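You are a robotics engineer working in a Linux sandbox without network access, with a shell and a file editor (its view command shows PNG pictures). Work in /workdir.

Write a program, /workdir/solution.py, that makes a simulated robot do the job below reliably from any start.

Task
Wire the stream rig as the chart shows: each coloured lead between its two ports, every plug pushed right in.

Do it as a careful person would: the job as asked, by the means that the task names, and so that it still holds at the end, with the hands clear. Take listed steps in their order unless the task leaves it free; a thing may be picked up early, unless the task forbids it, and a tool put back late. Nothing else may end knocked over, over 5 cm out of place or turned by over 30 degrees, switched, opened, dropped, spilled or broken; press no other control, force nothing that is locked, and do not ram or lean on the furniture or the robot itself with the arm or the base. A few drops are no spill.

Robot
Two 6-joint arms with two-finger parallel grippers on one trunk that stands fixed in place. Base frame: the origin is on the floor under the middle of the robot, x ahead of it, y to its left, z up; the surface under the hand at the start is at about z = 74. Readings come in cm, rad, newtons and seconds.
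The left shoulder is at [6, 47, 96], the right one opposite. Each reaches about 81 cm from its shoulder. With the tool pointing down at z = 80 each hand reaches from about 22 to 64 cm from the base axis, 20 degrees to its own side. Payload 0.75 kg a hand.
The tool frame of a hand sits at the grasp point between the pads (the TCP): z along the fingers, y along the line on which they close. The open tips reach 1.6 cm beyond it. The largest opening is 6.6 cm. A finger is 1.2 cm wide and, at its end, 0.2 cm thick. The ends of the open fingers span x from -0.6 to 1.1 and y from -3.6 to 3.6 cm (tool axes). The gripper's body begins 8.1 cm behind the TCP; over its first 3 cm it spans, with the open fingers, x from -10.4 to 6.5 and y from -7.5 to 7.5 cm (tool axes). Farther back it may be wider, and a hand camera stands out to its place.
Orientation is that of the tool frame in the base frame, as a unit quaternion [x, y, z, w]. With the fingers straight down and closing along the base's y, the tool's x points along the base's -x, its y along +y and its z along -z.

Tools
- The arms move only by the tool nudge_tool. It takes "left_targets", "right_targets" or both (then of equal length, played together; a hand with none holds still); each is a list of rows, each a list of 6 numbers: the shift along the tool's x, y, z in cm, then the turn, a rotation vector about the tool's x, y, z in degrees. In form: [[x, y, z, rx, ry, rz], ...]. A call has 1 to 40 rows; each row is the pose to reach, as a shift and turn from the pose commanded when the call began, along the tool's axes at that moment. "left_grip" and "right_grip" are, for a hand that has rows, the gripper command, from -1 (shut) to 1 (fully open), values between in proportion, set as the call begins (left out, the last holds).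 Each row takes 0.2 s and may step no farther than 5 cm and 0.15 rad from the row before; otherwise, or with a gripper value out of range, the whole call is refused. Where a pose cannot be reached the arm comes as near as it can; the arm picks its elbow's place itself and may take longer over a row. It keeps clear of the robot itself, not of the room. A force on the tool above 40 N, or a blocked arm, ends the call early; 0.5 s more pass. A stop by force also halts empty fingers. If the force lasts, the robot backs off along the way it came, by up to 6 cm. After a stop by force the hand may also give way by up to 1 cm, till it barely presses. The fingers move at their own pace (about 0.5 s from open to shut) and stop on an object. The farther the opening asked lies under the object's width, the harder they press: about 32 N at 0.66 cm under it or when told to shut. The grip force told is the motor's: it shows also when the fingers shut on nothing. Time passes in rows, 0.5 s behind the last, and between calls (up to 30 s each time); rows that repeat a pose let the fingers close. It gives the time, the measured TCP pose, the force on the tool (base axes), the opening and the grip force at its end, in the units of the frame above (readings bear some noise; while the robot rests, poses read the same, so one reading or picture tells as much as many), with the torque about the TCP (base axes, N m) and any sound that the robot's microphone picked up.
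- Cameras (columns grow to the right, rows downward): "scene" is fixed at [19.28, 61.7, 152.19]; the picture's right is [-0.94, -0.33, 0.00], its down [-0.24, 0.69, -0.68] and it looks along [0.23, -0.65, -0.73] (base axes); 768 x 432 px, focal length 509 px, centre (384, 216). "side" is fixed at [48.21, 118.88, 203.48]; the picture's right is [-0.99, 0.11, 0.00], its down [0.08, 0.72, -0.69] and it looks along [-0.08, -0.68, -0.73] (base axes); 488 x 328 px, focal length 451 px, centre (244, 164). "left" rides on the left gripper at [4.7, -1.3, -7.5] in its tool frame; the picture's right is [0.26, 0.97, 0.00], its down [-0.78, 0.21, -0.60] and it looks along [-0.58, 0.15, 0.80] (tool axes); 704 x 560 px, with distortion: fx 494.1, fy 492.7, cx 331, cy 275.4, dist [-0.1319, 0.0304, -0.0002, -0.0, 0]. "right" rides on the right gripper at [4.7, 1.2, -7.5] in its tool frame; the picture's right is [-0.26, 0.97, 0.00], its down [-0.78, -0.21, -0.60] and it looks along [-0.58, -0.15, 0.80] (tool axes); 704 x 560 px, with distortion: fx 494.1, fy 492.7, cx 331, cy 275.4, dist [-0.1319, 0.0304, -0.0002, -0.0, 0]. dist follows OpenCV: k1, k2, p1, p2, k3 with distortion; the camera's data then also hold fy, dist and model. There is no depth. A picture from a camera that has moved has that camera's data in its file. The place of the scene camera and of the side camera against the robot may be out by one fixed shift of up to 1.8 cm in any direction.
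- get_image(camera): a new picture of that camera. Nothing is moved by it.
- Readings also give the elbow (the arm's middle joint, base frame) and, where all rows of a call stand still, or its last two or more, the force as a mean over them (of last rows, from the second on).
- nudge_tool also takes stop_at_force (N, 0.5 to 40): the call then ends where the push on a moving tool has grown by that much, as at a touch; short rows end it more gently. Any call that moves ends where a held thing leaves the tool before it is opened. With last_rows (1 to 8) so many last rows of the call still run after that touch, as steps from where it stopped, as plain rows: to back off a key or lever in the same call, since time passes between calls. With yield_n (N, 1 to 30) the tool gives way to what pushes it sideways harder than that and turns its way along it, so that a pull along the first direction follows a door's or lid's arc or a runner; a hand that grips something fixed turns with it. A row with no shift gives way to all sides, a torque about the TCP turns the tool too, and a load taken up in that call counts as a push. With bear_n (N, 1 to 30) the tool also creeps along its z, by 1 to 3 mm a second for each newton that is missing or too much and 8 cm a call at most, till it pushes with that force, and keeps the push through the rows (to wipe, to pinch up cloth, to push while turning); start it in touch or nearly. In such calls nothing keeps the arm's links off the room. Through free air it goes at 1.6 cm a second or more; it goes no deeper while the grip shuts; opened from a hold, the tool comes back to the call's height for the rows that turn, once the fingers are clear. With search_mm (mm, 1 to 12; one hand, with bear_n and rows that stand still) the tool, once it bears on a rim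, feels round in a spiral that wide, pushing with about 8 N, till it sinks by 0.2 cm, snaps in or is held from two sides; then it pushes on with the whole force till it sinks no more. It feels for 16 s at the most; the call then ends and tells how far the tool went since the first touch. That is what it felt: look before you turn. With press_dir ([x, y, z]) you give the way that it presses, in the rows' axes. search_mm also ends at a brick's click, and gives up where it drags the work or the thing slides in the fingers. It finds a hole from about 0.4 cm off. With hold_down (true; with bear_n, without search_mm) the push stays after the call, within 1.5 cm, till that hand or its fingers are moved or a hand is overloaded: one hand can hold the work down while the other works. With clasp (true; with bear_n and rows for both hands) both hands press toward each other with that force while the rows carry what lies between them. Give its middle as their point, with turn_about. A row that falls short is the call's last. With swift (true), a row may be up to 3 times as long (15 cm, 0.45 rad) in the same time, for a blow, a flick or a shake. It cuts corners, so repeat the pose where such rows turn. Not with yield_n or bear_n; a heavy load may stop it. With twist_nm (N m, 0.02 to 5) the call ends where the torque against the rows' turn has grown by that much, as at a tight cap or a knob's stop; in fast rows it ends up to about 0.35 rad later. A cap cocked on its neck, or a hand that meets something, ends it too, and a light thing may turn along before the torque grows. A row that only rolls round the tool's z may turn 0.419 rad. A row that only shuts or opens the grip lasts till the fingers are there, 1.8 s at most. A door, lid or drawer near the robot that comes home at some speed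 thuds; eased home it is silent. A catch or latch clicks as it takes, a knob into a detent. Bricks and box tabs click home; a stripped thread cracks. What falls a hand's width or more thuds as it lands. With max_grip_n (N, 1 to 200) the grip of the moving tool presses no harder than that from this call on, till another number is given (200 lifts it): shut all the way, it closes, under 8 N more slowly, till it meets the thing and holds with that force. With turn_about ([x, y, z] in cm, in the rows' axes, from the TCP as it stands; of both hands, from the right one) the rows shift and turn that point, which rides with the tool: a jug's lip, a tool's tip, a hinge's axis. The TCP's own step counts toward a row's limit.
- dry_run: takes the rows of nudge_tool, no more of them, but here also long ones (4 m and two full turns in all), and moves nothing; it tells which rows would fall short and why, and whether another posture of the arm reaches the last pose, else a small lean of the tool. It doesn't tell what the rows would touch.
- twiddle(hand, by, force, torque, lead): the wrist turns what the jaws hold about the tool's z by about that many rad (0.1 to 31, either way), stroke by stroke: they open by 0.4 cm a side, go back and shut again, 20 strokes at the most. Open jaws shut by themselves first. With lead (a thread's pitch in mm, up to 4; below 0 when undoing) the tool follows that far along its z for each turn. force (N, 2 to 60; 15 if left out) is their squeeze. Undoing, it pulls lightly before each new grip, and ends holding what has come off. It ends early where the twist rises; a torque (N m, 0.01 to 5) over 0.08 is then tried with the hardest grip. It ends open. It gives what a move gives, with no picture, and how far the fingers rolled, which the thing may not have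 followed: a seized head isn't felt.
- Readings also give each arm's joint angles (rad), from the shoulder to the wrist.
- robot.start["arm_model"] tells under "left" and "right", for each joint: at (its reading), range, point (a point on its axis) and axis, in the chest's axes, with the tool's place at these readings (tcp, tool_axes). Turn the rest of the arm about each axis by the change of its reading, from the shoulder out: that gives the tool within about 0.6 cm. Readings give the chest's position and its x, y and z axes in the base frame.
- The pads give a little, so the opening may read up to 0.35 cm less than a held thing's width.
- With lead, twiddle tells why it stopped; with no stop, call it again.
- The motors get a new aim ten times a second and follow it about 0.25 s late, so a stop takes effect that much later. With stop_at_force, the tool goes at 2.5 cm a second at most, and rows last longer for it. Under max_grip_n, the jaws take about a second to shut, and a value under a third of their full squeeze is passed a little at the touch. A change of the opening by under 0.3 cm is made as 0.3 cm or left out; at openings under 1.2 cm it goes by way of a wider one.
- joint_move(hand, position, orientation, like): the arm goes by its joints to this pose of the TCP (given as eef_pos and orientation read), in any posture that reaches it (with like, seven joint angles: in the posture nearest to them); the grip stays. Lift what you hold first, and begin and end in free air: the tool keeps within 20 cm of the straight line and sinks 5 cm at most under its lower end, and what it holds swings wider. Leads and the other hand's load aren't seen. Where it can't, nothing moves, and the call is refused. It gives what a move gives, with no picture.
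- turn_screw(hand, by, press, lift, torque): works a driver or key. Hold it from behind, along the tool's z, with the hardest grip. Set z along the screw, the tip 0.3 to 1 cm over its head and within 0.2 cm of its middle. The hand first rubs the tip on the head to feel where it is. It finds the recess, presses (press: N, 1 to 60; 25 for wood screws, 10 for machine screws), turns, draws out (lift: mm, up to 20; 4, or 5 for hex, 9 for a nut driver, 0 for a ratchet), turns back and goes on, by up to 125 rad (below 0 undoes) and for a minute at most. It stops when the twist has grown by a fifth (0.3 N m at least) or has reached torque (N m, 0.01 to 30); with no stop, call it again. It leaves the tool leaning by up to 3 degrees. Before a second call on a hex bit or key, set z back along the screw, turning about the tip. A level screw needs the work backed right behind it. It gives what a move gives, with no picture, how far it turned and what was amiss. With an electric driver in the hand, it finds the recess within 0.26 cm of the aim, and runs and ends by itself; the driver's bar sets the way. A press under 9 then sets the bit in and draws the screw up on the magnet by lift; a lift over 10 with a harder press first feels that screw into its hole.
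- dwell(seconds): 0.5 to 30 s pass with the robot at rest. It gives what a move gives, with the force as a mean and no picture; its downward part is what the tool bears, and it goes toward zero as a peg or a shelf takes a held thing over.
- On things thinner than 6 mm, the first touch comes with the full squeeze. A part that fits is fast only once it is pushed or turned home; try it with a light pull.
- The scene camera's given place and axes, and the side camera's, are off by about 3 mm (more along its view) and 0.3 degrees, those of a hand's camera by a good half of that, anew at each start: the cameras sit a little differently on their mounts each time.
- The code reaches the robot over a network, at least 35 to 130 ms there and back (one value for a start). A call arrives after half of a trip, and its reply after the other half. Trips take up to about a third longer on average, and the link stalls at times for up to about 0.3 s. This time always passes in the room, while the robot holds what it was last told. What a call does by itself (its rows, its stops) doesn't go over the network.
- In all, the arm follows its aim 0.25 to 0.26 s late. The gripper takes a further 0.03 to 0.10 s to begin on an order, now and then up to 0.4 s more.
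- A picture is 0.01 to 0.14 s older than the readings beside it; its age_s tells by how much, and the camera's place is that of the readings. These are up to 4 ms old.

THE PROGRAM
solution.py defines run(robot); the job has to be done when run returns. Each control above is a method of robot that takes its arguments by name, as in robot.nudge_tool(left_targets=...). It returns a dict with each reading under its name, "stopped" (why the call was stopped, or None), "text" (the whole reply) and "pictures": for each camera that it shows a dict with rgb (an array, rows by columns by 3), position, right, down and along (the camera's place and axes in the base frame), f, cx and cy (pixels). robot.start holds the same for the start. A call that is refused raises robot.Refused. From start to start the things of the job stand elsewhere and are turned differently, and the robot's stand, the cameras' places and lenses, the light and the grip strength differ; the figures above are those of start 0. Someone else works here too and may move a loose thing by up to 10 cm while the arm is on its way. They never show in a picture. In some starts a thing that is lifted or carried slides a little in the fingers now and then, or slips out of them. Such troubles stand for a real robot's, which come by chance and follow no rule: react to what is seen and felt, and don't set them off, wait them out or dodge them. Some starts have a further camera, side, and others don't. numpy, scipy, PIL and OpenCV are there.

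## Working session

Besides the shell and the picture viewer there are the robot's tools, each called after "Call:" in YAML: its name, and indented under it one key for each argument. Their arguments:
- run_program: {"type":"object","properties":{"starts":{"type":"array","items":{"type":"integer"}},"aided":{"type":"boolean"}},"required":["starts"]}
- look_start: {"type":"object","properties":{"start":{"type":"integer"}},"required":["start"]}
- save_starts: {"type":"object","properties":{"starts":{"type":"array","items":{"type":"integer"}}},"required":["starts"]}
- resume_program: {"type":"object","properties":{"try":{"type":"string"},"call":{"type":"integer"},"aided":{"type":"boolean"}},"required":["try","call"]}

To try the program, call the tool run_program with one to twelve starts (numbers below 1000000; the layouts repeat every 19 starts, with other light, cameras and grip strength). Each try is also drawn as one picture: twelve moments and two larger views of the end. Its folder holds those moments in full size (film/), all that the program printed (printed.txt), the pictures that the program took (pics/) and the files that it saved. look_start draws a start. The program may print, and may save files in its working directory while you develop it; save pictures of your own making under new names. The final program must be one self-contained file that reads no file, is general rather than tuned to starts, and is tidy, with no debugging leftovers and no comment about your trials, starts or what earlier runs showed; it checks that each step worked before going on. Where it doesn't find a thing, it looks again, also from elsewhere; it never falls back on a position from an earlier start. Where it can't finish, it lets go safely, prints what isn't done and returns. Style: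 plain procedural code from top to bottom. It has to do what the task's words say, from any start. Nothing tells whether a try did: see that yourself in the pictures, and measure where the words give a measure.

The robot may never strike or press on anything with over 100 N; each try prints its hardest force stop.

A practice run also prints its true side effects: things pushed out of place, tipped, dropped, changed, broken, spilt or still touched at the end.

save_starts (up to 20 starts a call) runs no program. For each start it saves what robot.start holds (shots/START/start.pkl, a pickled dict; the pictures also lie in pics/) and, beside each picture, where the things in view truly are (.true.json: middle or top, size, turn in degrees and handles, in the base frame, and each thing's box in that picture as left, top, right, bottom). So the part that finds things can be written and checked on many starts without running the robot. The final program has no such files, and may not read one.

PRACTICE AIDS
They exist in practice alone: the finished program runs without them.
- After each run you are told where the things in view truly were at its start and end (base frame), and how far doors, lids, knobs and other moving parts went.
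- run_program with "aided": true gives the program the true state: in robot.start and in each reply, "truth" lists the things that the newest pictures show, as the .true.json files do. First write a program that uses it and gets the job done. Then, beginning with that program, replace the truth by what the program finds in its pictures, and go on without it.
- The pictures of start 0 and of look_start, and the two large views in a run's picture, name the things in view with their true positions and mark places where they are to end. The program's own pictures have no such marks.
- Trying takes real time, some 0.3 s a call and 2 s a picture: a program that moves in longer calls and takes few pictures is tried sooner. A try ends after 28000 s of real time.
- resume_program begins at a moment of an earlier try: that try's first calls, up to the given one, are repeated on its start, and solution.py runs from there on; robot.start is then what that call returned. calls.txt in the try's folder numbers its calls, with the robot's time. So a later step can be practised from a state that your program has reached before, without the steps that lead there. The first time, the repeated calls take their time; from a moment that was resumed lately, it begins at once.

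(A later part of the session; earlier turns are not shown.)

```bash
cd /workdir; cat src/1_core.py
```

```text
from types import SimpleNamespace

import cv2
import numpy as np
from PIL import Image, ImageDraw, ImageFont
from scipy.spatial.transform import Rotation

TABLE_Z, PORT_Z, TOP_Z, DEPTH, WALL_X = 74.0, 4.05, 7.05, 10.6, 11.0
PITCH, BOX_GAP, RIG_WIDTH = 4.4, 1.0, 75.4
BOXES = [("CONSOLE", 8.05, 9.4, (170, 170, 160), ("LAN", "VIDEO")),
         ("CAPTURE", 8.04, 9.4, (76, 78, 80), ("VIDEO", "USB")),
         ("ROUTER", 8.09, 9.4, (40, 62, 88), ("LAN 1", "LAN 2")),
         ("MINI PC", 9.01, 13.8, (42, 42, 42), ("LAN", "USB 1", "USB 2")),
         ("INTERFACE", 11.66, 13.8, (52, 78, 64), ("USB", "MIC", "PHONES")),
         ("PREAMP", 5.85, 6.8, (165, 148, 105), ("OUT",)),
         ("PHONES AMP", 5.78, 6.8, (78, 48, 34), ("IN",))]
LABEL_WIDTH = {"LAN": 2.84, "USB": 2.84, "MIC": 2.48, "OUT": 2.81, "IN": 1.4}
LETTERS = {"A": (1.05, -.024, 1.0), "B": (1.05, -.009, .895), "C": (1.05, -.009, .954), "D": (1.05, .002, .886),
           "E": (.969, .004, .815), "F": (.888, .03, .773), "H": (1.05, -.03, .872), "I": (.404, -.015, .211),
           "L": (.888, .008, .746), "M": (1.211, -.016, 1.018), "N": (1.05, -.017, .872), "O": (1.131, -.026, 1.018),
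           "P": (.969, .004, .846), "R": (1.05, .01, .898), "S": (.969, -.029, .893), "T": (.888, -.005, .869),
           "U": (1.05, -.019, .879), "V": (.969, -.009, .91), "1": (.808, -.114, .474), "2": (.808, -.046, .711),
           " ": (.404, 0, 0)}
HOLES = {"LAN": (1.29, 0.91), "VIDEO": (1.52, 0.56), "USB": (1.33, 0.56), "JACK": (0.73, 0.73)}
TEXELS = 40
LENS = np.array([[494.0, 0, 380], [0, 494, 310], [0, 0, 1]])
SIZE = (800, 620)
PIXEL_RAYS = np.dstack([*np.meshgrid((np.arange(SIZE[0]) - 380) / 494, (np.arange(SIZE[1]) - 310) / 494),
                        np.ones(SIZE[::-1])]).astype(np.float32)
FINGER = np.array([[-2.94, .73, -6], [-.26, 0, 1.52], [.76, 0, 1.52], [.71, .19, 1.63], [2.04, 3, -5], [-2.94, 5, -6]])
KNUCKLE = np.array([[2.07, 0, -5], [2.07, 6, -5], [-2.94, 6, -6], [-2.94, .73, -6]])


def turn(vector):
    return Rotation.from_rotvec(vector).as_matrix()


def frame(rotation=np.eye(3), position=(0, 0, 0)):
    pose = np.eye(4)
    pose[:3, :3], pose[:3, 3] = rotation, position
    return pose


def apply(pose, points):
    return np.asarray(points) @ pose[:3, :3].T + pose[:3, 3]


def inverse(pose):
    return frame(pose[:3, :3].T, -pose[:3, :3].T @ pose[:3, 3])


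def shifted(pose, step):
    return frame(turn(step[3:]) @ pose[:3, :3], pose[:3, 3] + step[:3])


def step_between(start, goal):
    return np.r_[goal[:3, 3] - start[:3, 3], Rotation.from_matrix(goal[:3, :3] @ start[:3, :3].T).as_rotvec()]


def project(camera, points):
    local = (np.asarray(points) - camera[:3, 3]) @ camera[:3, :3]
    return local[..., :2] / np.maximum(local[..., 2:], 0.05) * LENS[0, 0] + LENS[:2, 2]


MOUNT = {"left": frame(Rotation.from_euler("ZYX", [75.12, 0, -36.62], degrees=True).as_matrix(), [4.71, -1.25, -7.57]),
         "right": frame(Rotation.from_euler("ZYX", [104.85, 0, -36.62], degrees=True).as_matrix(), [4.71, 1.26, -7.46])}


def stamp(sheet, shape, y, height, width, tall, colour):
    """Paints a 0..1 shape, stretched to width x tall cm, on a sheet about the point (y, height)."""
    scale = np.array([width / shape.shape[1], tall / shape.shape[0]]) * TEXELS
    centre = np.array([40 - y, height]) * TEXELS
    corner = np.floor(centre - scale * shape.shape[::-1] / 2).astype(int) - 2
    size = np.ceil(scale * shape.shape[::-1]).astype(int) + 5
    soft = cv2.GaussianBlur(np.pad(shape, 20), (0, 0), 0.4 / scale[0], sigmaY=0.4 / scale[1])
    offset = centre - corner - scale * (np.array(soft.shape[::-1]) - 1) / 2
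    alpha = cv2.warpAffine(soft, np.c_[np.diag(scale), offset], tuple(size))[..., None]
    area = sheet[corner[1]:corner[1] + size[1], corner[0]:corner[0] + size[0]]
    area += alpha * (np.float32(colour) - area)


def write(sheet, word, y, height, width, colour):
    cap = width / sum(LETTERS[letter][0] for letter in word)
    edge, middles = y + width / 2, []
    for letter in word:
        advance, offset, ink = LETTERS[letter]
        if ink:
            canvas = Image.new("L", (300, 300))
            ImageDraw.Draw(canvas).text((20, 20), letter, fill=255, font=ImageFont.load_default(200), stroke_width=6)
            middles.append(edge - (advance / 2 + offset) * cap)
            stamp(sheet, np.float32(canvas.crop(canvas.getbbox())) / 255, middles[-1], height, ink * cap, 1.03 * cap, colour)
        edge -= advance * cap
    return middles


def draw_rig():
    front = np.full((12 * TEXELS, 80 * TEXELS, 3), 28, np.float32)
    top = front.copy()
    slab = np.ones((200, 800), np.float32)
    disc = cv2.circle(np.zeros((201, 201), np.float32), (100, 100), 100, 1, -1)
    ports, marks, edge = [], [], RIG_WIDTH / 2
    stamp(front, slab, 0, 1.25, 79.0, 1.0, (50, 32, 22))
    for name, name_width, width, colour, labels in BOXES:
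        y = edge - width / 2
        edge -= width + BOX_GAP
        ink = (25, 25, 22) if sum(colour) > 400 else (175, 175, 165)
        stamp(front, slab, y, 4.85, width, 6.2, colour)
        stamp(top, slab, y, 0.2 + DEPTH / 2, width, DEPTH + 0.2, colour)
        for k in range(5):
            stamp(top, slab, y, 0.3 + 7.01 + 0.648 * k, 0.73 * width, 0.24, (22, 22, 20))
        marks += [(8.3, y + side * 0.365 * width, TOP_Z, 1.0, 1.8) for side in (-1, 1)]
        marks += [(4.54, m, TOP_Z, 0.9, 1.0) for m in mirrored(top, name, y, 4.54, name_width, ink)]
        for k, label in enumerate(labels):
            at = y - (k - (len(labels) - 1) / 2) * PITCH
            kind = label.split()[0] if label.split()[0] in HOLES else "JACK"
            ports.append({"name": f"{name} {label}", "kind": kind, "y": at})
            (wide, tall), shape = HOLES[kind], disc if kind == "JACK" else slab
            stamp(front, shape, at, 0.3 + PORT_Z, wide + 0.14, tall + 0.14, (125, 125, 120))
            stamp(front, shape, at, 0.3 + PORT_Z, wide, tall, (28, 28, 28))
            marks.append((0, at, PORT_Z, wide / 2 + 0.25, tall / 2 + 0.25))
            size = LABEL_WIDTH.get(label, 3.69)
            marks += [(0, m, PORT_Z + 2.067, 0.6, 0.68) for m in mirrored(front, label, at, PORT_Z + 2.067, size, ink)]
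            marks += [(1.155, m, TOP_Z, 0.6, 0.7) for m in mirrored(top, label, at, 1.155, size, ink)]
    return front, top, ports, np.array(marks)


def mirrored(sheet, word, y, height, width, colour):
    return write(sheet[::-1], word, y, (len(sheet) - 1) / TEXELS - 0.3 - height, width, colour)


FRONT, TOP, PORTS, MARKS = draw_rig()


def plane_points(camera, axis, level, rays=PIXEL_RAYS):
    """Where the pixels' rays meet the plane on which a coordinate has the given level."""
    rays = rays @ np.float32(camera[:3, :3].T)
    reach = np.float32(level - camera[axis, 3]) / (rays[..., axis] + np.float32(1e-9))
    return np.float32(camera[:3, 3]) + rays * np.where(reach > 0, np.minimum(reach, 1e3), 1e3)[..., None]


def render_rig(camera, rays=PIXEL_RAYS, blur=1.0):
    picture, seen = np.zeros(rays.shape, np.float32), np.zeros(rays.shape[:2], bool)
    distance = np.hypot(camera[0, 3], camera[2, 3] - TOP_Z) * 1.15
    for sheet, axis, level, span in ((TOP, 2, TOP_Z, DEPTH), (FRONT, 0, 0, TOP_Z)):
        facing = (camera[axis, 3] - level) * (1 if axis else -1) / distance
        if facing < 0.05:
            continue
        points = plane_points(camera, axis, level, rays)
        along, across = points[..., 2 - axis], points[..., 1]
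        inside = (along > 0) & (along < span) & (abs(across) < RIG_WIDTH / 2)
        sigma = 0.7 * blur * TEXELS * distance / LENS[0, 0]
        soft = cv2.GaussianBlur(sheet, (0, 0), sigma, sigmaY=sigma / max(facing, 0.25))
        picture[inside] = cv2.remap(soft, (40 - across) * TEXELS, (along + 0.3) * TEXELS, cv2.INTER_LINEAR)[inside]
        seen |= inside
    return picture, seen


def finger_mask(hand, opening, margin):
    mask = np.zeros(SIZE[::-1], np.uint8)
    for side in (-1, 1):
        for part in (FINGER, KNUCKLE):
            outline = project(MOUNT[hand], (part + [0, opening / 2, 0]) * [1, side, 1])
            cv2.fillPoly(mask, [cv2.convexHull(np.int32(np.round(outline)))], 1)
    return cv2.dilate(mask, cv2.getStructuringElement(cv2.MORPH_ELLIPSE, (2 * margin + 1,) * 2)) > 0


def develop(picture, hand, opening):
    lens = np.array([[picture["f"], 0, picture["cx"]], [0, picture["fy"], picture["cy"]], [0, 0, 1]])
    maps = cv2.initUndistortRectifyMap(lens, np.array(picture["dist"], float), None, LENS, SIZE, cv2.CV_32FC1)
    rgb = cv2.remap(np.float32(picture["rgb"]), *maps, cv2.INTER_CUBIC)
    inside = cv2.remap(np.ones(picture["rgb"].shape[:2], np.uint8), *maps, cv2.INTER_NEAREST)
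    inside = cv2.erode(inside, np.ones((5, 5), np.uint8)) > 0
    axes = Rotation.from_matrix(np.c_[picture["right"], picture["down"], picture["along"]]).as_matrix()
    return {"rgb": rgb, "grey": cv2.GaussianBlur(rgb.mean(2), (0, 0), 0.7), "hand": hand, "opening": opening,
            "free": inside & ~finger_mask(hand, opening, 9), "clear": inside & ~finger_mask(hand, opening, 6), "read": frame(axes, picture["position"])}


def match_marks(view, camera, reach):
    drawn, seen = render_rig(camera)
    drawn, usable = drawn.mean(2), seen & view["free"]
    points, pixels = [], []
    for x, y, z, wide, tall in MARKS:
        up = np.array([1, 0, 0] if x else [0, 0, 1])
        corners = project(camera, [np.array([x, y + a * wide, z]) + b * tall * up for a, b in ((-1, -1), (1, -1), (1, 1), (-1, 1))])
        low, high = np.int32(corners.min(0)), np.int32(corners.max(0)) + 2
        if (low < reach).any() or (high + reach > SIZE).any() or cv2.contourArea(np.float32(corners)) < 90:
            continue
        window = np.s_[low[1]:high[1], low[0]:high[0]]
        shape = cv2.fillPoly(np.zeros(usable[window].shape, np.uint8), [np.int32(np.round(corners - low))], 1)
        mask = shape * usable[window]
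        if mask.sum() < 0.7 * shape.sum() or drawn[window][mask > 0].std() < 3:
            continue
        scores = cv2.matchTemplate(view["grey"][low[1] - reach:high[1] + reach, low[0] - reach:high[0] + reach],
                                   drawn[window], cv2.TM_CCOEFF_NORMED, mask=mask)
        scores = np.nan_to_num(scores, nan=0, posinf=0, neginf=0)
        row, column = np.unravel_index(scores.argmax(), scores.shape)
        if scores[row, column] < 0.72 or not (0 < row < 2 * reach and 0 < column < 2 * reach):
            continue
        fine = [(a - c) / (2 * (a - 2 * b + c) - 1e-9) for a, b, c in
                (scores[row, column - 1:column + 2], scores[row - 1:row + 2, column])]
        points.append((x, y, z))
        pixels.append(project(camera, (x, y, z)) + [column - reach, row - reach] + fine)
    return np.reshape(points, (-1, 3)), np.reshape(pixels, (-1, 2))


def fit_camera(guess, spread, camera, points, pixels, tolerances):
    stiffness = np.linalg.inv(spread)
    for tolerance in tolerances:
        now = project(camera, points)
        slopes = np.stack([(project(shifted(camera, 1e-4 * e), points) - now).ravel() / 1e-4 for e in np.eye(6)], 1)
        misses = np.linalg.norm(pixels - now, axis=1)
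        weights = np.repeat(1 / (1 + (misses / tolerance) ** 2) ** 2, 2) / 0.6 ** 2
        evidence = slopes.T @ (slopes * weights[:, None])
        pull = slopes.T @ (weights * (pixels - now).ravel()) - stiffness @ step_between(guess, camera)
        camera = shifted(camera, np.linalg.solve(evidence + stiffness, pull))
    return camera, evidence, np.linalg.norm(pixels - project(camera, points), axis=1)


def rough_camera(view, guess, reach):
    """Turns the camera so that the drawn rig, seen coarsely, lies on the pictured one."""
    small = cv2.resize(view["rgb"], None, fx=0.2, fy=0.2, interpolation=cv2.INTER_AREA)
    free = cv2.resize(np.float32(view["free"]), None, fx=0.2, fy=0.2, interpolation=cv2.INTER_AREA) > 0.99
    pad = reach // 5
    rays = np.dstack([*np.meshgrid((np.arange(-pad, 160 + pad) * 5 + 2 - 380) / 494, (np.arange(-pad, 124 + pad) * 5 + 2 - 310) / 494)])
    rays = np.float32(np.dstack([rays, np.ones(rays.shape[:2])]))

    def features(rgb):
        log = np.log(np.maximum(rgb, 0) + 12)
        return [log.mean(2), 3 * (log[..., 0] - log[..., 2]), 5 * (log[..., 1] - log.mean(2))]

    def slide(a, b):
        return cv2.matchTemplate(np.float32(a), np.float32(b), cv2.TM_CCORR)
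    drawn, seen = render_rig(guess, rays, 4)
    count = slide(seen, free) + 1e-3
    cross = first = second = 0
    for a, b in zip(features(drawn), features(small)):
        a, b = (a - a[seen].mean()) * seen, (b - b[free].mean()) * free
        sum_a, sum_b = slide(a, free), slide(seen, b)
        cross += slide(a, b) - sum_a * sum_b / count
        first += slide(a * a, free) - sum_a ** 2 / count
        second += slide(seen, b * b) - sum_b ** 2 / count
    scores = cross / np.sqrt(np.maximum(first * second, 1)) * np.minimum(count / (0.5 * count.max()), 1)
    row, column = np.unravel_index(scores.argmax(), scores.shape)
    shift = np.array([column - pad, row - pad]) * 5.0
    middle = np.mean(np.nonzero(seen[row:row + 124, column:column + 160] & free), 1)[::-1] * 5
    ray = np.r_[(middle + shift - LENS[:2, 2]) / 494, 1]
    points = plane_points(guess, 0, 1.0, np.float32(ray[None]))
    depth = np.linalg.norm(points[0] - guess[:3, 3]) / np.linalg.norm(ray)
    return shifted(guess, np.r_[guess[:3, :3] @ np.r_[shift / 494 * depth, 0], 0, 0, 0]), scores.max()


def locate(view, guess, spread, camera=None, reaches=(14, 5)):
    camera = guess if camera is None else camera
    for reach in reaches:
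        points, pixels = match_marks(view, camera, reach)
        if len(points) < 2:
            return camera, np.zeros((6, 6)), np.zeros(0)
        camera, evidence, misses = fit_camera(guess, spread, camera, points, pixels, np.geomspace(2 * reach, max(1.5, reach / 4), 8))
    return camera, evidence, misses


JOINTS = [0, 1, 3, 4, 5, 6]
DOWN = np.diag([-1.0, 1.0, -1.0])


def attitude(tilt, yaw=0.0):
    """The hand's orientation: fingers down, then swung forward by tilt and turned about the vertical by yaw."""
    return turn([0, 0, yaw]) @ turn([0, -tilt, 0]) @ DOWN


def load_arm(start, hand):
    model, chest = start["arm_model"][hand], frame(np.transpose(start["chest axes"]), start["chest position"])
    axes = np.array(model["axis"])[JOINTS] @ chest[:3, :3].T
    return {"at": np.array(model["at"])[JOINTS], "range": np.array(model["range"])[JOINTS],
            "points": apply(chest, np.array(model["point"])[JOINTS]), "axes": axes / np.linalg.norm(axes, axis=1)[:, None],
            "tool": chest @ frame(Rotation.from_matrix(np.transpose(model["tool_axes"])).as_matrix(), model["tcp"])}


def forward(arm, angles):
    """The tool's pose at these joint angles, the joints' places, and the tool's motion for a turn of each joint."""
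    pose, points, axes = np.eye(4), [], []
    for point, axis, rotation in zip(arm["points"], arm["axes"], turn(arm["axes"] * (angles - arm["at"])[:, None])):
        points.append(apply(pose, point))
        axes.append(pose[:3, :3] @ axis)
        pose = pose @ frame(rotation, point - rotation @ point)
    pose = pose @ arm["tool"]
    return pose, np.array(points), np.vstack([np.cross(axes, pose[:3, 3] - np.array(points)).T, np.transpose(axes)])
```

```bash
cd /workdir; cat src/2_arm.py
```

```text
HANDS = ("left", "right")
SIDE = {"left": 1, "right": -1}
TRAVEL_Z = 9.5
HAND_BODY = np.array([[-10.6, 2.5, -8.1], [-10.6, 2.5, -14], [-3.5, 7.5, -8.1], [3.5, 7.5, -8.1], [6.5, 3, -8.1], [5, 3, -6.8]])
PRIOR = np.r_[8, 10, 0.05, 0.05, np.tile([0.03, 0.015, 0.015, 0.06, 0.05, 0.06] + [0.2] * 3 + [0.004] * 3, 2)]
JITTER = np.diag([0.04] * 3 + [0.0012] * 3) ** 2
PLAY = np.array([3.2, 12.5, 6.5, 2, 2.5, 2.5]) / 1000
STIFFNESS = np.array([80, 350, 300, 50, 120, 50]) * 100
RIG_GUESS = np.array([52.0, 0, TABLE_Z])


class Amiss(Exception):
    """A step did not work."""


def part(hand):
    return slice(4, 16) if hand == "left" else slice(16, 28)


def rig_pose(job):
    return frame(turn([0, 0, job.errors[3]]), RIG_GUESS + job.errors[:3])


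def angles_of(job, hand):
    angles = np.array(job.reading[f"{hand}_joint angles"])[JOINTS]
    finer = solve(job.arms[hand], read_pose(job, hand), angles)
    return angles if finer is None or abs(finer - angles).max() > 0.1 else finer


def read_pose(job, hand):
    return frame(Rotation.from_quat(job.reading[f"{hand}_orientation"]).as_matrix(), job.reading[f"{hand}_eef_pos"])


def tool_pose(job, hand):
    """Where the hand truly is, in the rig's frame."""
    return inverse(rig_pose(job)) @ forward(job.arms[hand], angles_of(job, hand) + job.errors[part(hand)][:6])[0]


def mount(job, hand):
    slip = job.errors[part(hand)][6:]
    return MOUNT[hand] @ frame(turn(slip[3:]), slip[:3])


def expected_camera(job, hand, angles, carried):
    """The camera's pose in the rig's frame and its slopes against the errors; carried is its read pose on the tool."""
    to_rig, own = inverse(rig_pose(job)), job.errors[part(hand)]
    tool, points, motion = forward(job.arms[hand], angles + own[:6])
    camera = to_rig @ tool @ carried @ frame(turn(own[9:]), own[6:9])
    axes, slopes = to_rig[:3, :3] @ motion[3:], np.zeros((6, 28))
    slopes[:3, :3], slopes[:, 3] = -to_rig[:3, :3], [camera[1, 3], -camera[0, 3], 0, 0, 0, -1]
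    swing = np.cross(axes.T, camera[:3, 3] - apply(to_rig, points)).T
    slopes[:, part(hand)] = np.c_[np.vstack([swing, axes]), np.kron(np.eye(2), camera[:3, :3])]
    return camera, slopes


def calibrate(job, rounds):
    for _ in range(rounds):
        stiffness, pull = np.diag(PRIOR ** -2.0), -job.errors / PRIOR ** 2
        for hand, angles, carried, camera, weight in job.sightings:
            expected, slopes = expected_camera(job, hand, angles, carried)
            miss = step_between(expected, camera)
            weight = weight / (1 + miss @ weight @ miss / 60) if len(job.sightings) > 8 else weight
            stiffness, pull = stiffness + slopes.T @ weight @ slopes, pull + slopes.T @ weight @ miss
        job.doubt = np.linalg.inv(stiffness)
        job.errors = job.errors + job.doubt @ pull


def study(job, hand, picture):
    """Finds where a hand's picture was taken from, and learns the arm's errors from it."""
    view, angles = develop(picture, hand, job.reading[f"{hand}_width"]), angles_of(job, hand)
    carried = inverse(forward(job.arms[hand], angles)[0]) @ view["read"]
    guess, slopes = expected_camera(job, hand, angles, carried)
    spread = slopes @ job.doubt @ slopes.T + JITTER
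    vague = np.sqrt(np.trace(spread[:3, :3])) / 20 + np.sqrt(np.trace(spread[3:, 3:]))
    if vague < 0.02:
        camera, evidence, misses = locate(view, guess, 4 * spread, reaches=(10, 4))
    else:
        twists = (0, -0.06, 0.06, -0.12, 0.12) if vague > 0.06 else (0,)
        reach = int(np.clip(vague * 900, 40, 240)) // 5 * 5
        rough = max((rough_camera(view, guess @ frame(turn([0, 0, twist])), reach) for twist in twists), key=lambda found: found[1])
        camera, evidence, misses = locate(view, guess, 4 * spread, rough[0], (20, 10, 4))
    view["marks"] = int((misses < 1).sum())
    view["sure"] = view["marks"] >= (3 if vague < 0.02 else 15) and view["marks"] > 0.6 * len(misses)
    view["camera"] = camera if view["sure"] else guess
    view["guess"] = guess
    if view["sure"]:
        job.sightings.append((hand, angles, carried, camera, evidence @ np.linalg.inv(np.eye(6) + JITTER @ evidence)))
        calibrate(job, 4 if vague > 0.02 else 1)
    return view


def look(job, hand):
    return study(job, hand, job.robot.get_image(camera=hand)["pictures"][hand])


def solve(arm, goal, angles):
    """The joint angles that bring the tool to the goal (base frame), or None."""
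    for _ in range(40):
        pose, _, motion = forward(arm, angles)
        miss = step_between(pose, goal)
        if np.abs(miss * [1, 1, 1, 20, 20, 20]).max() < 0.003:
            return angles
        change = np.linalg.solve(motion, miss)
        angles = np.clip(angles + change * min(1, 0.4 / np.abs(change).max()), *arm["range"].T)
    return None


def posture(job, hand, goal, seed=None):
    """The true joint angles at which the hand is at the goal (rig frame) and how far the arm is stretched; None out of reach."""
    arm, goal = job.arms[hand], rig_pose(job) @ goal
    wrist = apply(goal, [0, 0, -20]) - arm["points"][1]
    stretch = np.linalg.norm(wrist)
    if stretch > 60.3:
        return None, stretch
    if seed is None:
        swing = np.arctan2(abs(wrist[1]), wrist[0])
        seed = np.array([swing, 0.3, 1.8, 0, 1.0, swing])
        pose, _, motion = forward(arm, seed)
        seed[5] += motion[3:, 5] @ step_between(pose, goal)[3:]
    return solve(arm, goal, seed), stretch


def hand_points(opening):
    shares = np.linspace(0, 1, 9)[:, None]
    finger = np.vstack([FINGER[a] + shares * (FINGER[b] - FINGER[a]) for a, b in ((1, 0), (1, 5), (2, 4))]) + [0, opening / 2, 0]
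    half = np.vstack([finger, HAND_BODY])
    return np.vstack([half, half * [1, -1, 1]])


def clearance(goal, opening):
    """The least gap between the hand and the rig, the wall or (the fingers apart) the table."""
    points = apply(goal, hand_points(opening))
    to_boxes = np.max([-points[:, 0], points[:, 2] - TOP_Z, abs(points[:, 1]) - RIG_WIDTH / 2 - 2], 0)
    return min(to_boxes.min(), WALL_X - 0.5 - points[:, 0].max(), apply(goal, HAND_BODY)[:, 2].min() - 0.8)


def strain(job, hand, goal, opening):
    """A cost for holding this pose: infinite if it can't be held, high near the arm's limits."""
    if clearance(goal, opening) < 0.25:
        return np.inf
    angles, stretch = posture(job, hand, goal)
    if angles is None or stretch > 59.9 or angles[4] < 0.22 or abs(angles[3]) > 2.2 or abs(angles[5]) > 2.85:
        return np.inf
    return max(0, stretch - 56) ** 2 / 4 + 12 * max(0, 0.55 - angles[4])


def nudge(job, hand, rows, opening=None, **options):
    if opening is not None:
        options[f"{hand}_grip"] = float(np.clip(opening / 3.3 - 1, -1, 1))
    job.reading = job.robot.nudge_tool(**{f"{hand}_targets": rows}, **options)
    if job.reading["stopped"]:
        job.lag[hand] = np.zeros(6)
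    return job.reading["stopped"]


def grip(job, hand, opening):
    nudge(job, hand, [[0.0] * 6], opening)
    return job.reading[f"{hand}_width"]


def drive(job, hand, aim, pace, opening=None):
    """Moves the joints' command to these angles, along a straight line of the tool."""
    arm = job.arms[hand]
    move = inverse(forward(arm, angles_of(job, hand) + job.lag[hand])[0]) @ forward(arm, aim)[0]
    shift, spin = move[:3, 3], Rotation.from_matrix(move[:3, :3]).as_rotvec()
    count = int(min(40, max(1, np.ceil(np.linalg.norm(shift) / pace), np.ceil(np.linalg.norm(spin) / 0.12))))
    return nudge(job, hand, [(np.r_[shift, np.degrees(spin)] * k / count).tolist() for k in range(1, count + 1)], opening)


def angles_for(job, hand, goal):
    """The joint readings at which the hand is at the goal, on the way from where it is."""
    offsets, start = job.errors[part(hand)][:6], tool_pose(job, hand)
    angles, way = angles_of(job, hand) + offsets, step_between(start, goal)
    for share in np.linspace(0, 1, 2 + int(np.abs(way / [12, 12, 12, 0.4, 0.4, 0.4]).max()))[1:]:
        angles, _ = posture(job, hand, shifted(start, share * way), angles)
        if angles is None:
            raise Amiss(f"the {hand} hand can't reach {goal[:3, 3].round(1)}")
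    return angles - offsets


def go(job, hand, goal, pace=3.0, opening=None):
    """One straight move to the goal, with each joint aimed beyond it by the lag that its friction causes."""
    angles = angles_for(job, hand, goal)
    change = angles - angles_of(job, hand)
    lag = np.where(abs(change) > 0.2 * PLAY, np.sign(change) * PLAY, np.clip(job.lag[hand], -PLAY, PLAY))
    stop = drive(job, hand, angles + lag, pace, opening)
    if stop:
        raise Amiss(stop)
    job.lag[hand] = lag


def press(job, hand, goal, point, force, lag):
    """Aims the soft joints so that, with the hand at the goal, this point of the tool pushes straight at the rig."""
    angles = angles_for(job, hand, goal)
    tool, _, motion = forward(job.arms[hand], angles)
    push = rig_pose(job)[:3, 0] * force
    aim = angles + lag + motion.T @ np.r_[push, np.cross(tool[:3, :3] @ point, push)] / STIFFNESS
    if not drive(job, hand, aim, 0.35):
        job.lag[hand] = aim - angles_of(job, hand)


def settle(job, hand, goal, tolerance=0.15, tries=4, pace=3.0, opening=None):
    """Moves to the goal and corrects till the hand is within the tolerance; gives the distance that is left."""
    for _ in range(tries):
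        go(job, hand, goal, pace, opening)
        left, opening = np.linalg.norm(tool_pose(job, hand)[:3, 3] - goal[:3, 3]), None
        if left < tolerance:
            break
    return left


def raised(pose, height):
    return frame(pose[:3, :3], [*pose[:2, 3], max(pose[2, 3], height)])


def travel(job, hand, goal, opening=None):
    """Takes the empty hand over the leads to the goal."""
    here = tool_pose(job, hand)
    if here[2, 3] < TRAVEL_Z - 1.5:
        go(job, hand, raised(here, TRAVEL_Z))
    if goal[2, 3] < TRAVEL_Z - 1.5:
        go(job, hand, raised(goal, TRAVEL_Z), 4.0, opening)
    go(job, hand, goal, 4.0, opening)


def park(job, hand):
    goal = inverse(rig_pose(job)) @ frame(DOWN, [30, 38 * SIDE[hand], 100])
    if np.linalg.norm(tool_pose(job, hand)[:3, 3] - goal[:3, 3]) > 4:
        travel(job, hand, goal, 6.6)


def take_turn(job, hand):
    park(job, HANDS[hand == "left"])
```

```bash
cd /workdir; cat src/3_plug.py src/4_table.py
```

```text
HUES = {"red": 3, "orange": 25, "yellow": 48, "green": 133, "blue": 220, "purple": 271, "black": None}
PLUGS = {"LAN": dict(long=2.58, wide=1.51, tall=1.41, edge=0.2, tip=1.15),
         "USB": dict(long=2.97, wide=1.68, tall=1.12, edge=0.17, tip=0.92),
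         "VIDEO": dict(long=2.97, wide=2.08, tall=1.2, edge=0.19, tip=0.92),
         "JACK": dict(long=3.18, wide=1.5, tall=1.5, edge=0.1, tip=3.0)}
BOOT = 0.9


def ring(x, radius):
    return [(x, radius * np.cos(a), radius * np.sin(a)) for a in np.arange(32) * np.pi / 16]


def plug_parts(kind):
    """Point clouds of the body, the boot and the cable's start; the origin is the body's front and x runs along the tip."""
    size = PLUGS[kind]
    edge, back = size["edge"], -size["long"]
    ends = (-edge, back + edge)
    if kind == "JACK":
        core = np.vstack([ring(x, size["wide"] / 2 - edge) for x in ends])
    else:
        core = np.array([(x, y * (size["wide"] / 2 - edge), z * (size["tall"] / 2 - edge)) for x in ends for y in (-1, 1) for z in (-1, 1)])
    ball = np.vstack([ring(np.sin(a), np.cos(a)) for a in np.linspace(-np.pi / 2, np.pi / 2, 9) * 0.999])
    end = back - BOOT
    return (core[(core @ ball.T).argmax(0)] + edge * ball, np.vstack([ring(back, 0.41), ring(end, 0.28)]),
            np.vstack([ring(end + 0.1, 0.28), ring(end - 0.6, 0.4)]))


PARTS = {kind: plug_parts(kind) for kind in PLUGS}


def colour_map(hsv, colour):
    """How much of each pixel a thing of this colour covers, from 0 to 1."""
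    hue, saturation, value = hsv
    if colour == "black":
        amount = np.log(0.68 / np.clip(value, 0.27, 0.68)) * (saturation < 0.4)
        solid, floor = (value < 0.56) & (saturation < 0.3), 0.55
    else:
        off = abs((hue - HUES[colour] + 180) % 360 - 180) / (11 if HUES[colour] < 60 else 22)
        amount = saturation * value * np.clip(2.5 - 1.5 * off, 0, 1)
        solid, floor = (off < 1) & (saturation > 0.4) & (value > 0.2), 0.15
    near = np.ones((7, 7), np.uint8)
    return amount / np.maximum(cv2.dilate(amount, near), floor) * cv2.dilate(np.uint8(solid), near)


def tint(view, blank=None):
    """Adds a map for each lead's colour to the view, taken against a blank surface (the table, if no mask is given)."""
    if blank is None:
        x, y, _ = np.moveaxis(plane_points(view["camera"], 2, 0.0), 2, 0)
        blank = (x < -0.5) & (x > -20) & (abs(y) < 43)
    blank = blank & view["free"] & (np.ptp(view["rgb"], axis=2) < 0.3 * view["grey"])
    white = np.median(view["rgb"][blank], 0) if blank.sum() > 2000 else np.full(3, 115.0)
    hsv = cv2.split(cv2.cvtColor(np.float32(cv2.GaussianBlur(np.maximum(view["rgb"], 0), (0, 0), 0.8) / white), cv2.COLOR_RGB2HSV))
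    covers = {colour: colour_map(hsv, colour) for colour in HUES}
    return view | covers | {"leads": np.max(list(covers.values()), 0)}


def sample(picture, pixels, outside=0):
    pixels = np.float32(pixels).reshape(-1, pixels.shape[-2], 2)
    return cv2.remap(np.float32(picture), pixels, None, cv2.INTER_LINEAR, borderValue=outside)


def outline(parts, eye):
    """Points along the outline of body and boot, as an eye at this pose in the plug's frame sees it, with their normals."""
    hulls = []
    for cloud in parts:
        pixels = np.float32(project(eye, cloud))
        order = cv2.convexHull(pixels, returnPoints=False)[:, 0]
        hulls.append((cloud[np.r_[order, order[0]]], pixels[np.r_[order, order[0]]]))
    points, normals = [], []
    for (cloud, pixels), count in zip(hulls, (90, 36)):
        way = np.r_[0, np.cumsum(np.linalg.norm(np.diff(pixels, axis=0), axis=1))]
        stations = (np.arange(count) + 0.5) / count * way[-1]
        along = np.diff(pixels, axis=0)[np.searchsorted(way, stations) - 1]
        normal = along[:, ::-1] * [1, -1] / np.linalg.norm(along, axis=1)[:, None]
        spots = np.transpose([np.interp(stations, way, column) for column in cloud.T])
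        probes = project(eye, spots) + 2.5 * normal
        clear = [all(cv2.pointPolygonTest(other, tuple(probe), True) < -1 for _, other in hulls) for probe in probes]
        points.append(spots[clear])
        normals.append(normal[clear])
    return np.vstack(points), np.vstack(normals)


def find_edges(view, cover, pixels, normals, reach):
    """How far out along each normal the colour ends, how sharply, and whether the fingers leave that place in sight."""
    steps = np.arange(-reach - 3, reach + 4)
    lines = pixels[:, None] + normals[:, None] * steps[:, None]
    profile, free = sample(cover, lines), sample(view["clear"], lines) > 0.99
    windows = np.lib.stride_tricks.sliding_window_view
    drops = windows(profile, 7, 1) @ np.array([1, 1, 1, 0, -1, -1, -1]) / 3 * windows(free, 7, 1).all(2)
    best = (drops * (1 - 0.3 * abs(steps[3:-3]) / reach))[:, 1:-1].argmax(1) + 1
    a, b, c = (drops[np.arange(len(best)), best + k] for k in (-1, 0, 1))
    fine = np.clip((a - c) / np.minimum(2 * (a - 2 * b + c), -1e-6), -0.5, 0.5)
    return best - reach + fine, b, free[:, reach:reach + 7].all(1)


def fit_plug(view, colour, kind, guess, spread, reaches=(14, 8, 5, 4)):
    """Lays the plug's outline on the coloured patch; gives the pose, the share of the outline that matched and the doubt."""
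    stiffness, pose, cover = np.linalg.inv(spread), guess, view[colour]
    for reach in reaches:
        points, normals = outline(PARTS[kind], inverse(pose) @ view["camera"])
        pixels = project(view["camera"], apply(pose, points))
        offsets, sharpness, seen = find_edges(view, cover, pixels, normals, reach)
        edges = pixels + normals * offsets[:, None]
        for tolerance in (reach, reach / 2, reach / 3):
            spots = apply(pose, points)
            now = project(view["camera"], spots)
            misses = ((edges - now) * normals).sum(1)
            outward = ((project(view["camera"], spots + 1e-4 * np.eye(3)[:, None]) - now) * normals).sum(2).T / 1e-4
            slopes = np.c_[outward, np.cross(spots - pose[:3, 3], outward)]
            weights = seen * (sharpness > 0.35) / (1 + (misses / tolerance) ** 2) ** 2 / 2.0 ** 2
            pull = slopes.T @ (weights * misses) - stiffness @ step_between(guess, pose)
            pose = shifted(pose, np.linalg.solve(slopes.T @ (slopes * weights[:, None]) + stiffness, pull))
    matched = seen & (sharpness > 0.35) & (abs(misses) < 1.8)
    rim = pixels - 1.5 * normals
    seen &= matched | (sample(view["leads"], rim)[0] < sample(cover, rim)[0] + 0.5)
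    return {"colour": colour, "kind": kind, "pose": pose, "match": matched.sum() / max(seen.sum(), 1), "seen": seen.mean()}


def lying(kind, x, y, yaw, on_edge=False):
    return frame(turn([0, 0, yaw]) @ turn([on_edge * np.pi / 2, 0, 0]), [x, y, PLUGS[kind]["wide" if on_edge else "tall"] / 2])


def along(plug, distance):
    return apply(plug["pose"], [distance, 0, 0])


def middle(plug):
    return along(plug, -PLUGS[plug["kind"]]["long"] / 2)


def tail(plug):
    return along(plug, -PLUGS[plug["kind"]]["long"] - BOOT)


def fit_lying(view, colour, kind, x, y, yaw, on_edge=False):
    """Fits a plug that lies about this middle; its worth also counts a cable behind it and none before it."""
    half, axes = PLUGS[kind]["long"] / 2, np.kron(np.eye(2), turn([0, 0, yaw]))
    guess = lying(kind, x + half * np.cos(yaw), y + half * np.sin(yaw), yaw, on_edge)
    near = np.linalg.norm(guess[:3, 3] - view["camera"][:3, 3]) < 30
    fit = fit_plug(view, colour, kind, guess, axes @ np.diag([1.0, 1.0, 0.1, 0.05, 0.05, 0.3]) ** 2 @ axes.T, (14, 8, 5, 4) if near else (7, 4, 4))
    spots = [along(fit, distance) for distance in np.r_[1.2, 1.4, 1.6, -2 * half - np.array([0.6, 1.0, 1.4]), -half + np.array([-1, 0, 1])]]
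    before, behind, body = sample(view[colour], project(view["camera"], spots)).reshape(3, 3).mean(1)
    return fit | {"worth": fit["match"] * min(1, fit["seen"] / 0.7) + 0.2 * (behind - before + body - 2) - 0.08 * on_edge}


def find_plugs(view, colour, kind):
    """The patches of this colour in the view that may be plugs lying on the table."""
    size = PLUGS[kind]
    x, y = np.meshgrid(np.arange(-34, 3, 0.2), np.arange(-52, 52, 0.2), indexing="ij")
    pixels = project(view["camera"], np.dstack([x, y, np.full(x.shape, size["tall"] / 2)]))
    top = sample(np.clip(2 * view[colour] - 0.2, 0, 1) * view["clear"], pixels) * (x < 0)
    rows, columns = np.nonzero(cv2.blur(top, (7, 7)) > 0.5)
    if not len(rows):
        return []
    area = np.s_[max(0, rows.min() - 25):rows.max() + 25, max(0, columns.min() - 25):columns.max() + 25]
    x, y, top = x[area], y[area], top[area]
    u, v = np.meshgrid(*[np.arange(-20, 21) * 0.2] * 2, indexing="ij")
    yaws, scores = np.arange(24) * np.pi / 12, []
    for yaw in yaws:
        ahead, across = u * np.cos(yaw) + v * np.sin(yaw), abs(v * np.cos(yaw) - u * np.sin(yaw))
        beyond = np.maximum(abs(ahead) - size["long"] / 2, across - size["wide"] / 2)
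        rear = (ahead < 0) & (ahead > -size["long"] / 2 - 1.8)
        body, boot, around = beyond < 0, rear & (across < 0.3) & (beyond > 0), (beyond > 0.3) & (beyond < 1) & ~(rear & (across < 0.6))
        kernel = 0.8 * body / body.sum() + 0.2 * boot / boot.sum() - around / around.sum()
        scores.append(cv2.filter2D(top, -1, np.float32(kernel), borderType=cv2.BORDER_CONSTANT))
    best, found = np.max(scores, 0), []
    for _ in range(5):
        spot = np.unravel_index(best.argmax(), best.shape)
        if best[spot] < 0.5:
            break
        yaw, fits = yaws[np.argmax([score[spot] for score in scores])], []
        for flip, on_edge in ((0, False), (np.pi, False), (0, True), (np.pi, True))[:2 if kind == "JACK" else 4]:
            if all(fit["worth"] < 0.88 for fit in fits):
                fits.append(fit_lying(view, colour, kind, x[spot], y[spot], yaw + flip, on_edge))
        found.append(max(fits, key=lambda fit: fit["worth"]))
        best[np.hypot(x - x[spot], y - y[spot]) < 1.9] = 0
    return found


def best_plugs(fits, count):
    kept = []
    for fit in sorted(fits, key=lambda fit: -fit["worth"]):
        if fit["worth"] > 0.5 and all(np.linalg.norm((middle(fit) - middle(other))[:2]) > 1.3 for other in kept):
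            kept.append(fit)
    return kept[:count]
CELL = 0.2
TABLE = np.dstack([*np.meshgrid(np.arange(-32, 0, CELL), np.arange(-50, 50, CELL), indexing="ij"), np.full((160, 500), 0.45)])


def seat(port, out=0.0):
    return frame(position=[-out, PORTS[port]["y"], PORT_Z])


def cell_of(points):
    cells = np.int32(np.round((np.asarray(points)[..., :2] - TABLE[0, 0, :2]) / CELL))
    return tuple(np.moveaxis(np.clip(cells, 0, np.array(TABLE.shape[:2]) - 1), -1, 0))


def map_table(views, colours):
    """For each colour, how much of each cell of the table it covers; and which cells were in sight."""
    covers, seen = dict.fromkeys(colours, 0), False
    for view in views:
        pixels = project(view["camera"], TABLE)
        clear = sample(view["free"], pixels) > 0.99
        covers = {colour: np.maximum(covers[colour], sample(view[colour], pixels) * clear) for colour in colours}
        seen = seen | clear
    return covers, seen


def heading(pose):
    return np.arctan2(pose[1, 0], pose[0, 0])


def trace(toll, start, course, end):
    """The smooth line of about a lead's length from the start to the end that costs least toll, in steps of 0.5 cm."""
    bends = np.array([0, -0.07, 0.07, -0.2, 0.2, -0.42, 0.42])
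    lines, courses, costs, best = start[None, None], np.array([course]), np.zeros(1), (np.inf, None)
    for count in range(1, 72):
        parents, courses = np.repeat(np.arange(len(costs)), len(bends)), (courses[:, None] + bends).ravel()
        points = lines[parents, -1] + 0.5 * np.c_[np.cos(courses), np.sin(courses)]
        costs = (costs[:, None] + 2 * bends ** 2).ravel() + toll[cell_of(points)]
        left = np.linalg.norm(end - points, axis=1)
        veer = abs((np.arctan2(*(end - points).T[::-1]) - courses + np.pi) % (2 * np.pi) - np.pi)
        order = np.argsort(costs + np.maximum(0, left + veer * np.minimum(left / 4, 2) - (33 - count / 2)))
        keys = np.int64(np.c_[points / 0.25, courses / 0.2] + 500) @ [1, 1000, 1000000]
        keep = order[np.sort(np.unique(keys[order], return_index=True)[1])[:700]]
        lines, courses, costs = np.concatenate([lines[parents[keep]], points[keep, None]], 1), courses[keep], costs[keep]
        totals = costs + 4 * left[keep] + 0.5 * max(0, 54 - count)
        if totals.min() < best[0]:
            best = (totals.min(), lines[totals.argmin()])
    return best[1]


def follow_cable(covers, seen, plugs):
    """A lead's line from the rig's face through both plugs and back, and how surely it is uppermost at each point."""
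    own, anything = covers[plugs[0]["colour"]], np.max(list(covers.values()), 0)
    toll = np.where(seen, 0.6 * (1 - own) + 1.4 * (1 - anything), 0.4)
    cable = trace(toll, plugs[0]["root"], heading(plugs[0]["pose"]) + np.pi, plugs[1]["root"])
    cable = np.transpose([np.interp(np.arange(0, len(cable) - 1, 0.4), np.arange(len(cable)), column) for column in cable.T])
    shown = cv2.erode(np.float32(np.where(seen, own, 0.4)[cell_of(cable)]), np.ones((3, 1), np.uint8)).ravel()
    shown = np.minimum(shown, 0.4) if plugs[0]["colour"] == "black" else shown
    ends = [np.array([(1, middle(plug)[1]), middle(plug)[:2]]) for plug in plugs]
    return np.vstack([ends[0], cable, ends[1][::-1]]), np.r_[9, 1, shown, 1, 9]


def crossings(first, second):
    """For each place where two leads' lines cross: its sense, whether the first lies on top, and whether both are cables there."""
    (a, a_shown), (b, b_shown) = first, second
    a_step, b_step, between = np.diff(a, axis=0)[:, None], np.diff(b, axis=0)[None], b[None, :-1] - a[:-1, None]
    area, on_a, on_b = (u[..., 0] * v[..., 1] - u[..., 1] * v[..., 0] + 1e-12 for u, v in ((a_step, b_step), (between, b_step), (between, a_step)))
    found = []
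    for i, j in zip(*np.nonzero((abs(on_a / area - 0.5) < 0.5) & (abs(on_b / area - 0.5) < 0.5))):
        shown = [9 if 9 in pair else pair.min() for pair in (a_shown[i:i + 2], b_shown[j:j + 2])]
        found.append((np.sign(area[i, j] * (shown[1] - shown[0] + 1e-9)), shown[0] > shown[1], max(shown) < 9, a[i] + on_a[i, j] / area[i, j] * a_step[i, 0]))
    return found


def finger_zone(plug, reach):
    """Points beside the middle of a plug's body where the fingertips go, by side, distance from the body and place along it."""
    size = PLUGS[plug["kind"]]
    side, out, ahead = np.meshgrid([1, -1], size["wide"] / 2 + reach, np.linspace(-0.9, 0.5, 5) - size["long"] / 2, indexing="ij")
    level = frame(turn([0, 0, heading(plug["pose"])]), [*plug["pose"][:2, 3], 0.45])
    return apply(level, np.stack([ahead, side * out, 0 * out], -1))


def describe_table(views, plugs):
    """How the leads lie: the colour maps, each pair's twist about each other, which lies under which, and what crowds each plug."""
    colours = [plug["colour"] for plug in plugs[::2]]
    covers, seen = map_table(views, HUES)
    lines = [follow_cable(covers, seen, plugs[k:k + 2]) for k in range(0, len(plugs), 2)]
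    twists, under = np.zeros((len(lines),) * 2, np.int8), np.zeros((len(lines),) * 2, bool)
    for a, b in zip(*np.triu_indices(len(lines), 1)):
        for sense, on_top, real, _ in crossings(lines[a], lines[b]):
            twists[[a, b], [b, a]] += int(sense)
            under[(b, a) if on_top else (a, b)] |= real
    crowded = np.zeros((len(plugs),) * 2)
    for k, plug in enumerate(plugs):
        zone = np.vstack([finger_zone(plug, np.array([0.1, 0.4, 0.7])).reshape(-1, 3), middle(plug)])
        for lead, (line, _) in enumerate(lines):
            gaps = np.linalg.norm(line[1:-1, None] - zone[:, :2], axis=2).min(1)
            gaps[[0, -1]] -= 0.7
            if lead != k // 2:
                crowded[k, 2 * lead + (gaps.argmin() > len(gaps) / 2)] = np.clip(1.5 - 2 * gaps.min(), 0, 1)
    return SimpleNamespace(plugs=plugs, covers=covers, lines=dict(zip(colours, lines)), twists=twists, under=under, crowded=crowded)
```

```bash
cd /workdir; cat src/5_plan.py
```

```text
SPANS = np.array([4.5, 6, 8, 10, 12, 14, 16, 18])
DRAG_SPAN = 18


def resting_x(job, y):
    """How far before the rig a plug is laid down: farther back in the middle, where both hands have to reach it."""
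    return np.where(abs(y + rig_pose(job)[1, 3]) < 7, -11.0, -7.0)


def reach_costs(job, x, y, yaw=0.0):
    """A rough cost for holding a plug at these places, with each hand upright and leaning (the last axis)."""
    costs = []
    for hand in HANDS:
        for back in (6.9, 13.2):
            wrist = apply(rig_pose(job), np.stack([x - back * np.cos(yaw), y - back * np.sin(yaw), 0 * y + 20], -1))
            stretch = np.linalg.norm(wrist - job.arms[hand]["points"][1], axis=-1)
            costs.append(np.where(stretch < 59.5, np.maximum(0, stretch - 55) ** 2 / 10, 50))
    return np.stack(costs, -1)


def by_lead(values):
    """Sums a square table over plugs into one over leads."""
    values = values[..., ::2] + values[..., 1::2]
    return values[..., ::2, :] + values[..., 1::2, :]


def outlook(state, homes):
    """What the hooks and the long ways that lie ahead will cost at least, for each state."""
    def side(a, b):
        return np.sign(a[..., None] - b[..., None, :]).astype(np.int8)
    ends, y = np.resize(np.int8([1, -1]), len(homes)), state["y"]
    mine_first = (side(homes, y) - (side(y, y) + side(homes, homes)) // 2) * np.outer(ends, ends)
    least, most = (state["twists"] + by_lead(pick(mine_first, mine_first.swapaxes(1, 2))) for pick in (np.minimum, np.maximum))
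    hooks = np.triu(np.maximum(0, np.maximum(least, -most)) // 2, 1)
    centres, loose = (homes[::2] + homes[1::2]) / 2, ~(state["seated"][:, ::2] & state["seated"][:, 1::2])
    price = np.float32(4 + 0.8 * np.maximum(0, abs(centres[:, None] - centres) - 12))
    far = np.minimum(abs(homes[::2] - y[:, 1::2]), abs(homes[1::2] - y[:, ::2])) * ~(state["seated"][:, ::2] | state["seated"][:, 1::2])
    return ((hooks * np.where(loose[:, None] & loose[..., None], 2.5, price)).sum((1, 2)) + np.maximum(0, far - 14).sum(1) / 6
            + 0.3 * (state["under"].any(2) & loose).sum(1))


def try_moves(job, table, states, homes, reach):
    """All states that one more move leads to: a loose plug carried over whatever lies in its way, to its port or onto the table."""
    index = np.arange(len(homes))
    ends = 1 - 2 * (index % 2)
    goals = np.dstack([np.broadcast_to(homes, states["y"].shape), np.round(states["y"][:, index ^ 1, None] + ends[:, None] * SPANS)])
    useful = (abs(goals) < 42) & ((abs(goals - states["y"][..., None]) > 2) | ~states["moved"][..., None])
    useful[..., 0] = True
    parent, plug, option = np.nonzero(useful & ~states["seated"][..., None])
    state, goal, rows = {key: values[parent] for key, values in states.items()}, goals[parent, plug, option], np.arange(len(plug))
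    y, seated, lead, mate, to_port = state["y"], state["seated"], plug // 2, plug ^ 1, option == 0
    now, fresh, others, mate_loose = y[rows, plug], ~state["moved"][rows, plug], index // 2 != lead[:, None], ~seated[rows, mate]
    span = (goal - y[rows, mate]) * ends[plug]
    drag = np.maximum(0, span - DRAG_SPAN) * mate_loose
    behind = (y - y[rows, mate, None]) * ends[plug, None]
    inside = (y[:, ::2] + 1 > now[:, None]) & (y[:, 1::2] - 1 < now[:, None])
    nearness = np.maximum(0, 3.2 - abs(y - goal[:, None])) * (index != plug[:, None]) * ~(seated & to_port[:, None])
    take = np.where(fresh[:, None], reach["start"][plug], reach["table"][np.int32(now) + 50])
    put = np.where(to_port[:, None], reach["port"][plug], reach["table"][np.int32(goal) + 50])
    state["cost"] += ((take + put).min(1) + np.where(to_port, fresh * reach["direct"][plug], reach["shift"][lead]) + 1.5 * nearness.sum(1)
                      + 3 * (span < 2) + np.where(mate_loose, 0.1 * np.maximum(0, span - 14), 50 * (span > 21.5)) + 0.3 * drag
                      + 3 * (drag > 0) * (others & (behind > 0) & (behind < drag[:, None] + 3)).any(1)
                      + fresh * (0.6 + 0.6 * to_port) * (table.crowded[plug] * ~state["moved"]).sum(1)
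                      + (state["under"][rows, lead] * (0.3 + 0.7 * inside + 0.4 * ~(seated[:, ::2] & seated[:, 1::2]))).sum(1))
    passed = np.int8((np.sign(goal[:, None] - y) - np.sign(now[:, None] - y)) / 2 * ends[plug, None] * ends * others)
    twists = state["twists"][rows, lead] + passed[:, ::2] + passed[:, 1::2]
    y[rows, plug], seated[rows, plug], state["moved"][rows, plug] = goal, to_port, True
    y[rows, mate] += drag * ends[plug]
    centres, halves = (y[:, ::2] + y[:, 1::2]) / 2, (y[:, ::2] - y[:, 1::2]) / 2
    apart = abs(centres - centres[rows, lead, None])
    touching = apart - halves - halves[rows, lead, None] < 3
    state["cost"] += 0.4 * ((abs(twists) > 1) * np.maximum(0, apart - 14)).sum(1)
    state["twists"][rows, lead] = state["twists"][rows, :, lead] = twists
    state["under"][rows, lead] &= touching
    state["under"][rows, :, lead] = (state["under"][rows, :, lead] | (passed[:, ::2] != 0) | (passed[:, 1::2] != 0)) & touching
    state["moves"] = np.concatenate([state["moves"], np.c_[plug, np.where(to_port, np.nan, goal)][:, None]], 1)
    return {key: values[state["cost"] < states["cost"][parent] + 40] for key, values in state.items()}


def plan(job, table):
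    """The moves that wire the rig with the least trouble: no hooked leads, buried plugs or dragged ends. A beam search."""
    plugs, places = table.plugs, np.arange(-50.0, 51)
    homes = np.float32([PORTS[plug["port"]]["y"] for plug in plugs])
    x, y = np.transpose([plug["pose"][:2, 3] for plug in plugs])
    reach = {"start": reach_costs(job, x, y, np.array([heading(plug["pose"]) for plug in plugs])),
             "table": reach_costs(job, resting_x(job, places), places), "port": 2 * reach_costs(job, 0 * homes, homes),
             "direct": np.array([1.2 * job.misses[plug["port"]] for plug in plugs]),
             "shift": np.array([1 + 0.5 * max(0, job.shifts[plug["colour"]] - 3) for plug in plugs[::2]])}
    states = {"y": np.float32([[middle(plug)[1] + k / 1000 for k, plug in enumerate(plugs)]]), "cost": np.zeros(1),
              "seated": np.array([[plug["port"] in job.gaps for plug in plugs]]), "moved": np.zeros((1, len(plugs)), bool),
              "twists": table.twists[None], "under": table.under[None], "moves": np.zeros((1, 0, 2))}
    best, mix = (np.inf, []), np.random.default_rng(0).random(2 * len(plugs) + table.twists.size)
    while len(states["cost"]) and states["moves"].shape[1] < 36:
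        states = try_moves(job, table, states, homes, reach)
        totals, left = states["cost"] + outlook(states, homes), (~states["seated"]).sum(1)
        if (left == 0).any() and totals[left == 0].min() < best[0]:
            best = (totals[left == 0].min(), states["moves"][left == 0][totals[left == 0].argmin()])
        order = np.argsort(totals)
        order = order[(left[order] > 0) & (totals[order] < min(best[0], totals.min(initial=np.inf) + 9))]
        keys = np.c_[states["y"][order], states["seated"][order], states["twists"][order].reshape(-1, table.twists.size)] @ mix
        order = order[np.sort(np.unique(keys.round(9), return_index=True)[1])]
        keep = np.concatenate([order[left[order] == count][:40] for count in range(len(plugs) + 1)])
        states = {key: values[keep] for key, values in states.items()}
    job.plan_cost = best[0]
    return [(plugs[int(plug)], None if np.isnan(goal) else goal) for plug, goal in best[1]]
```

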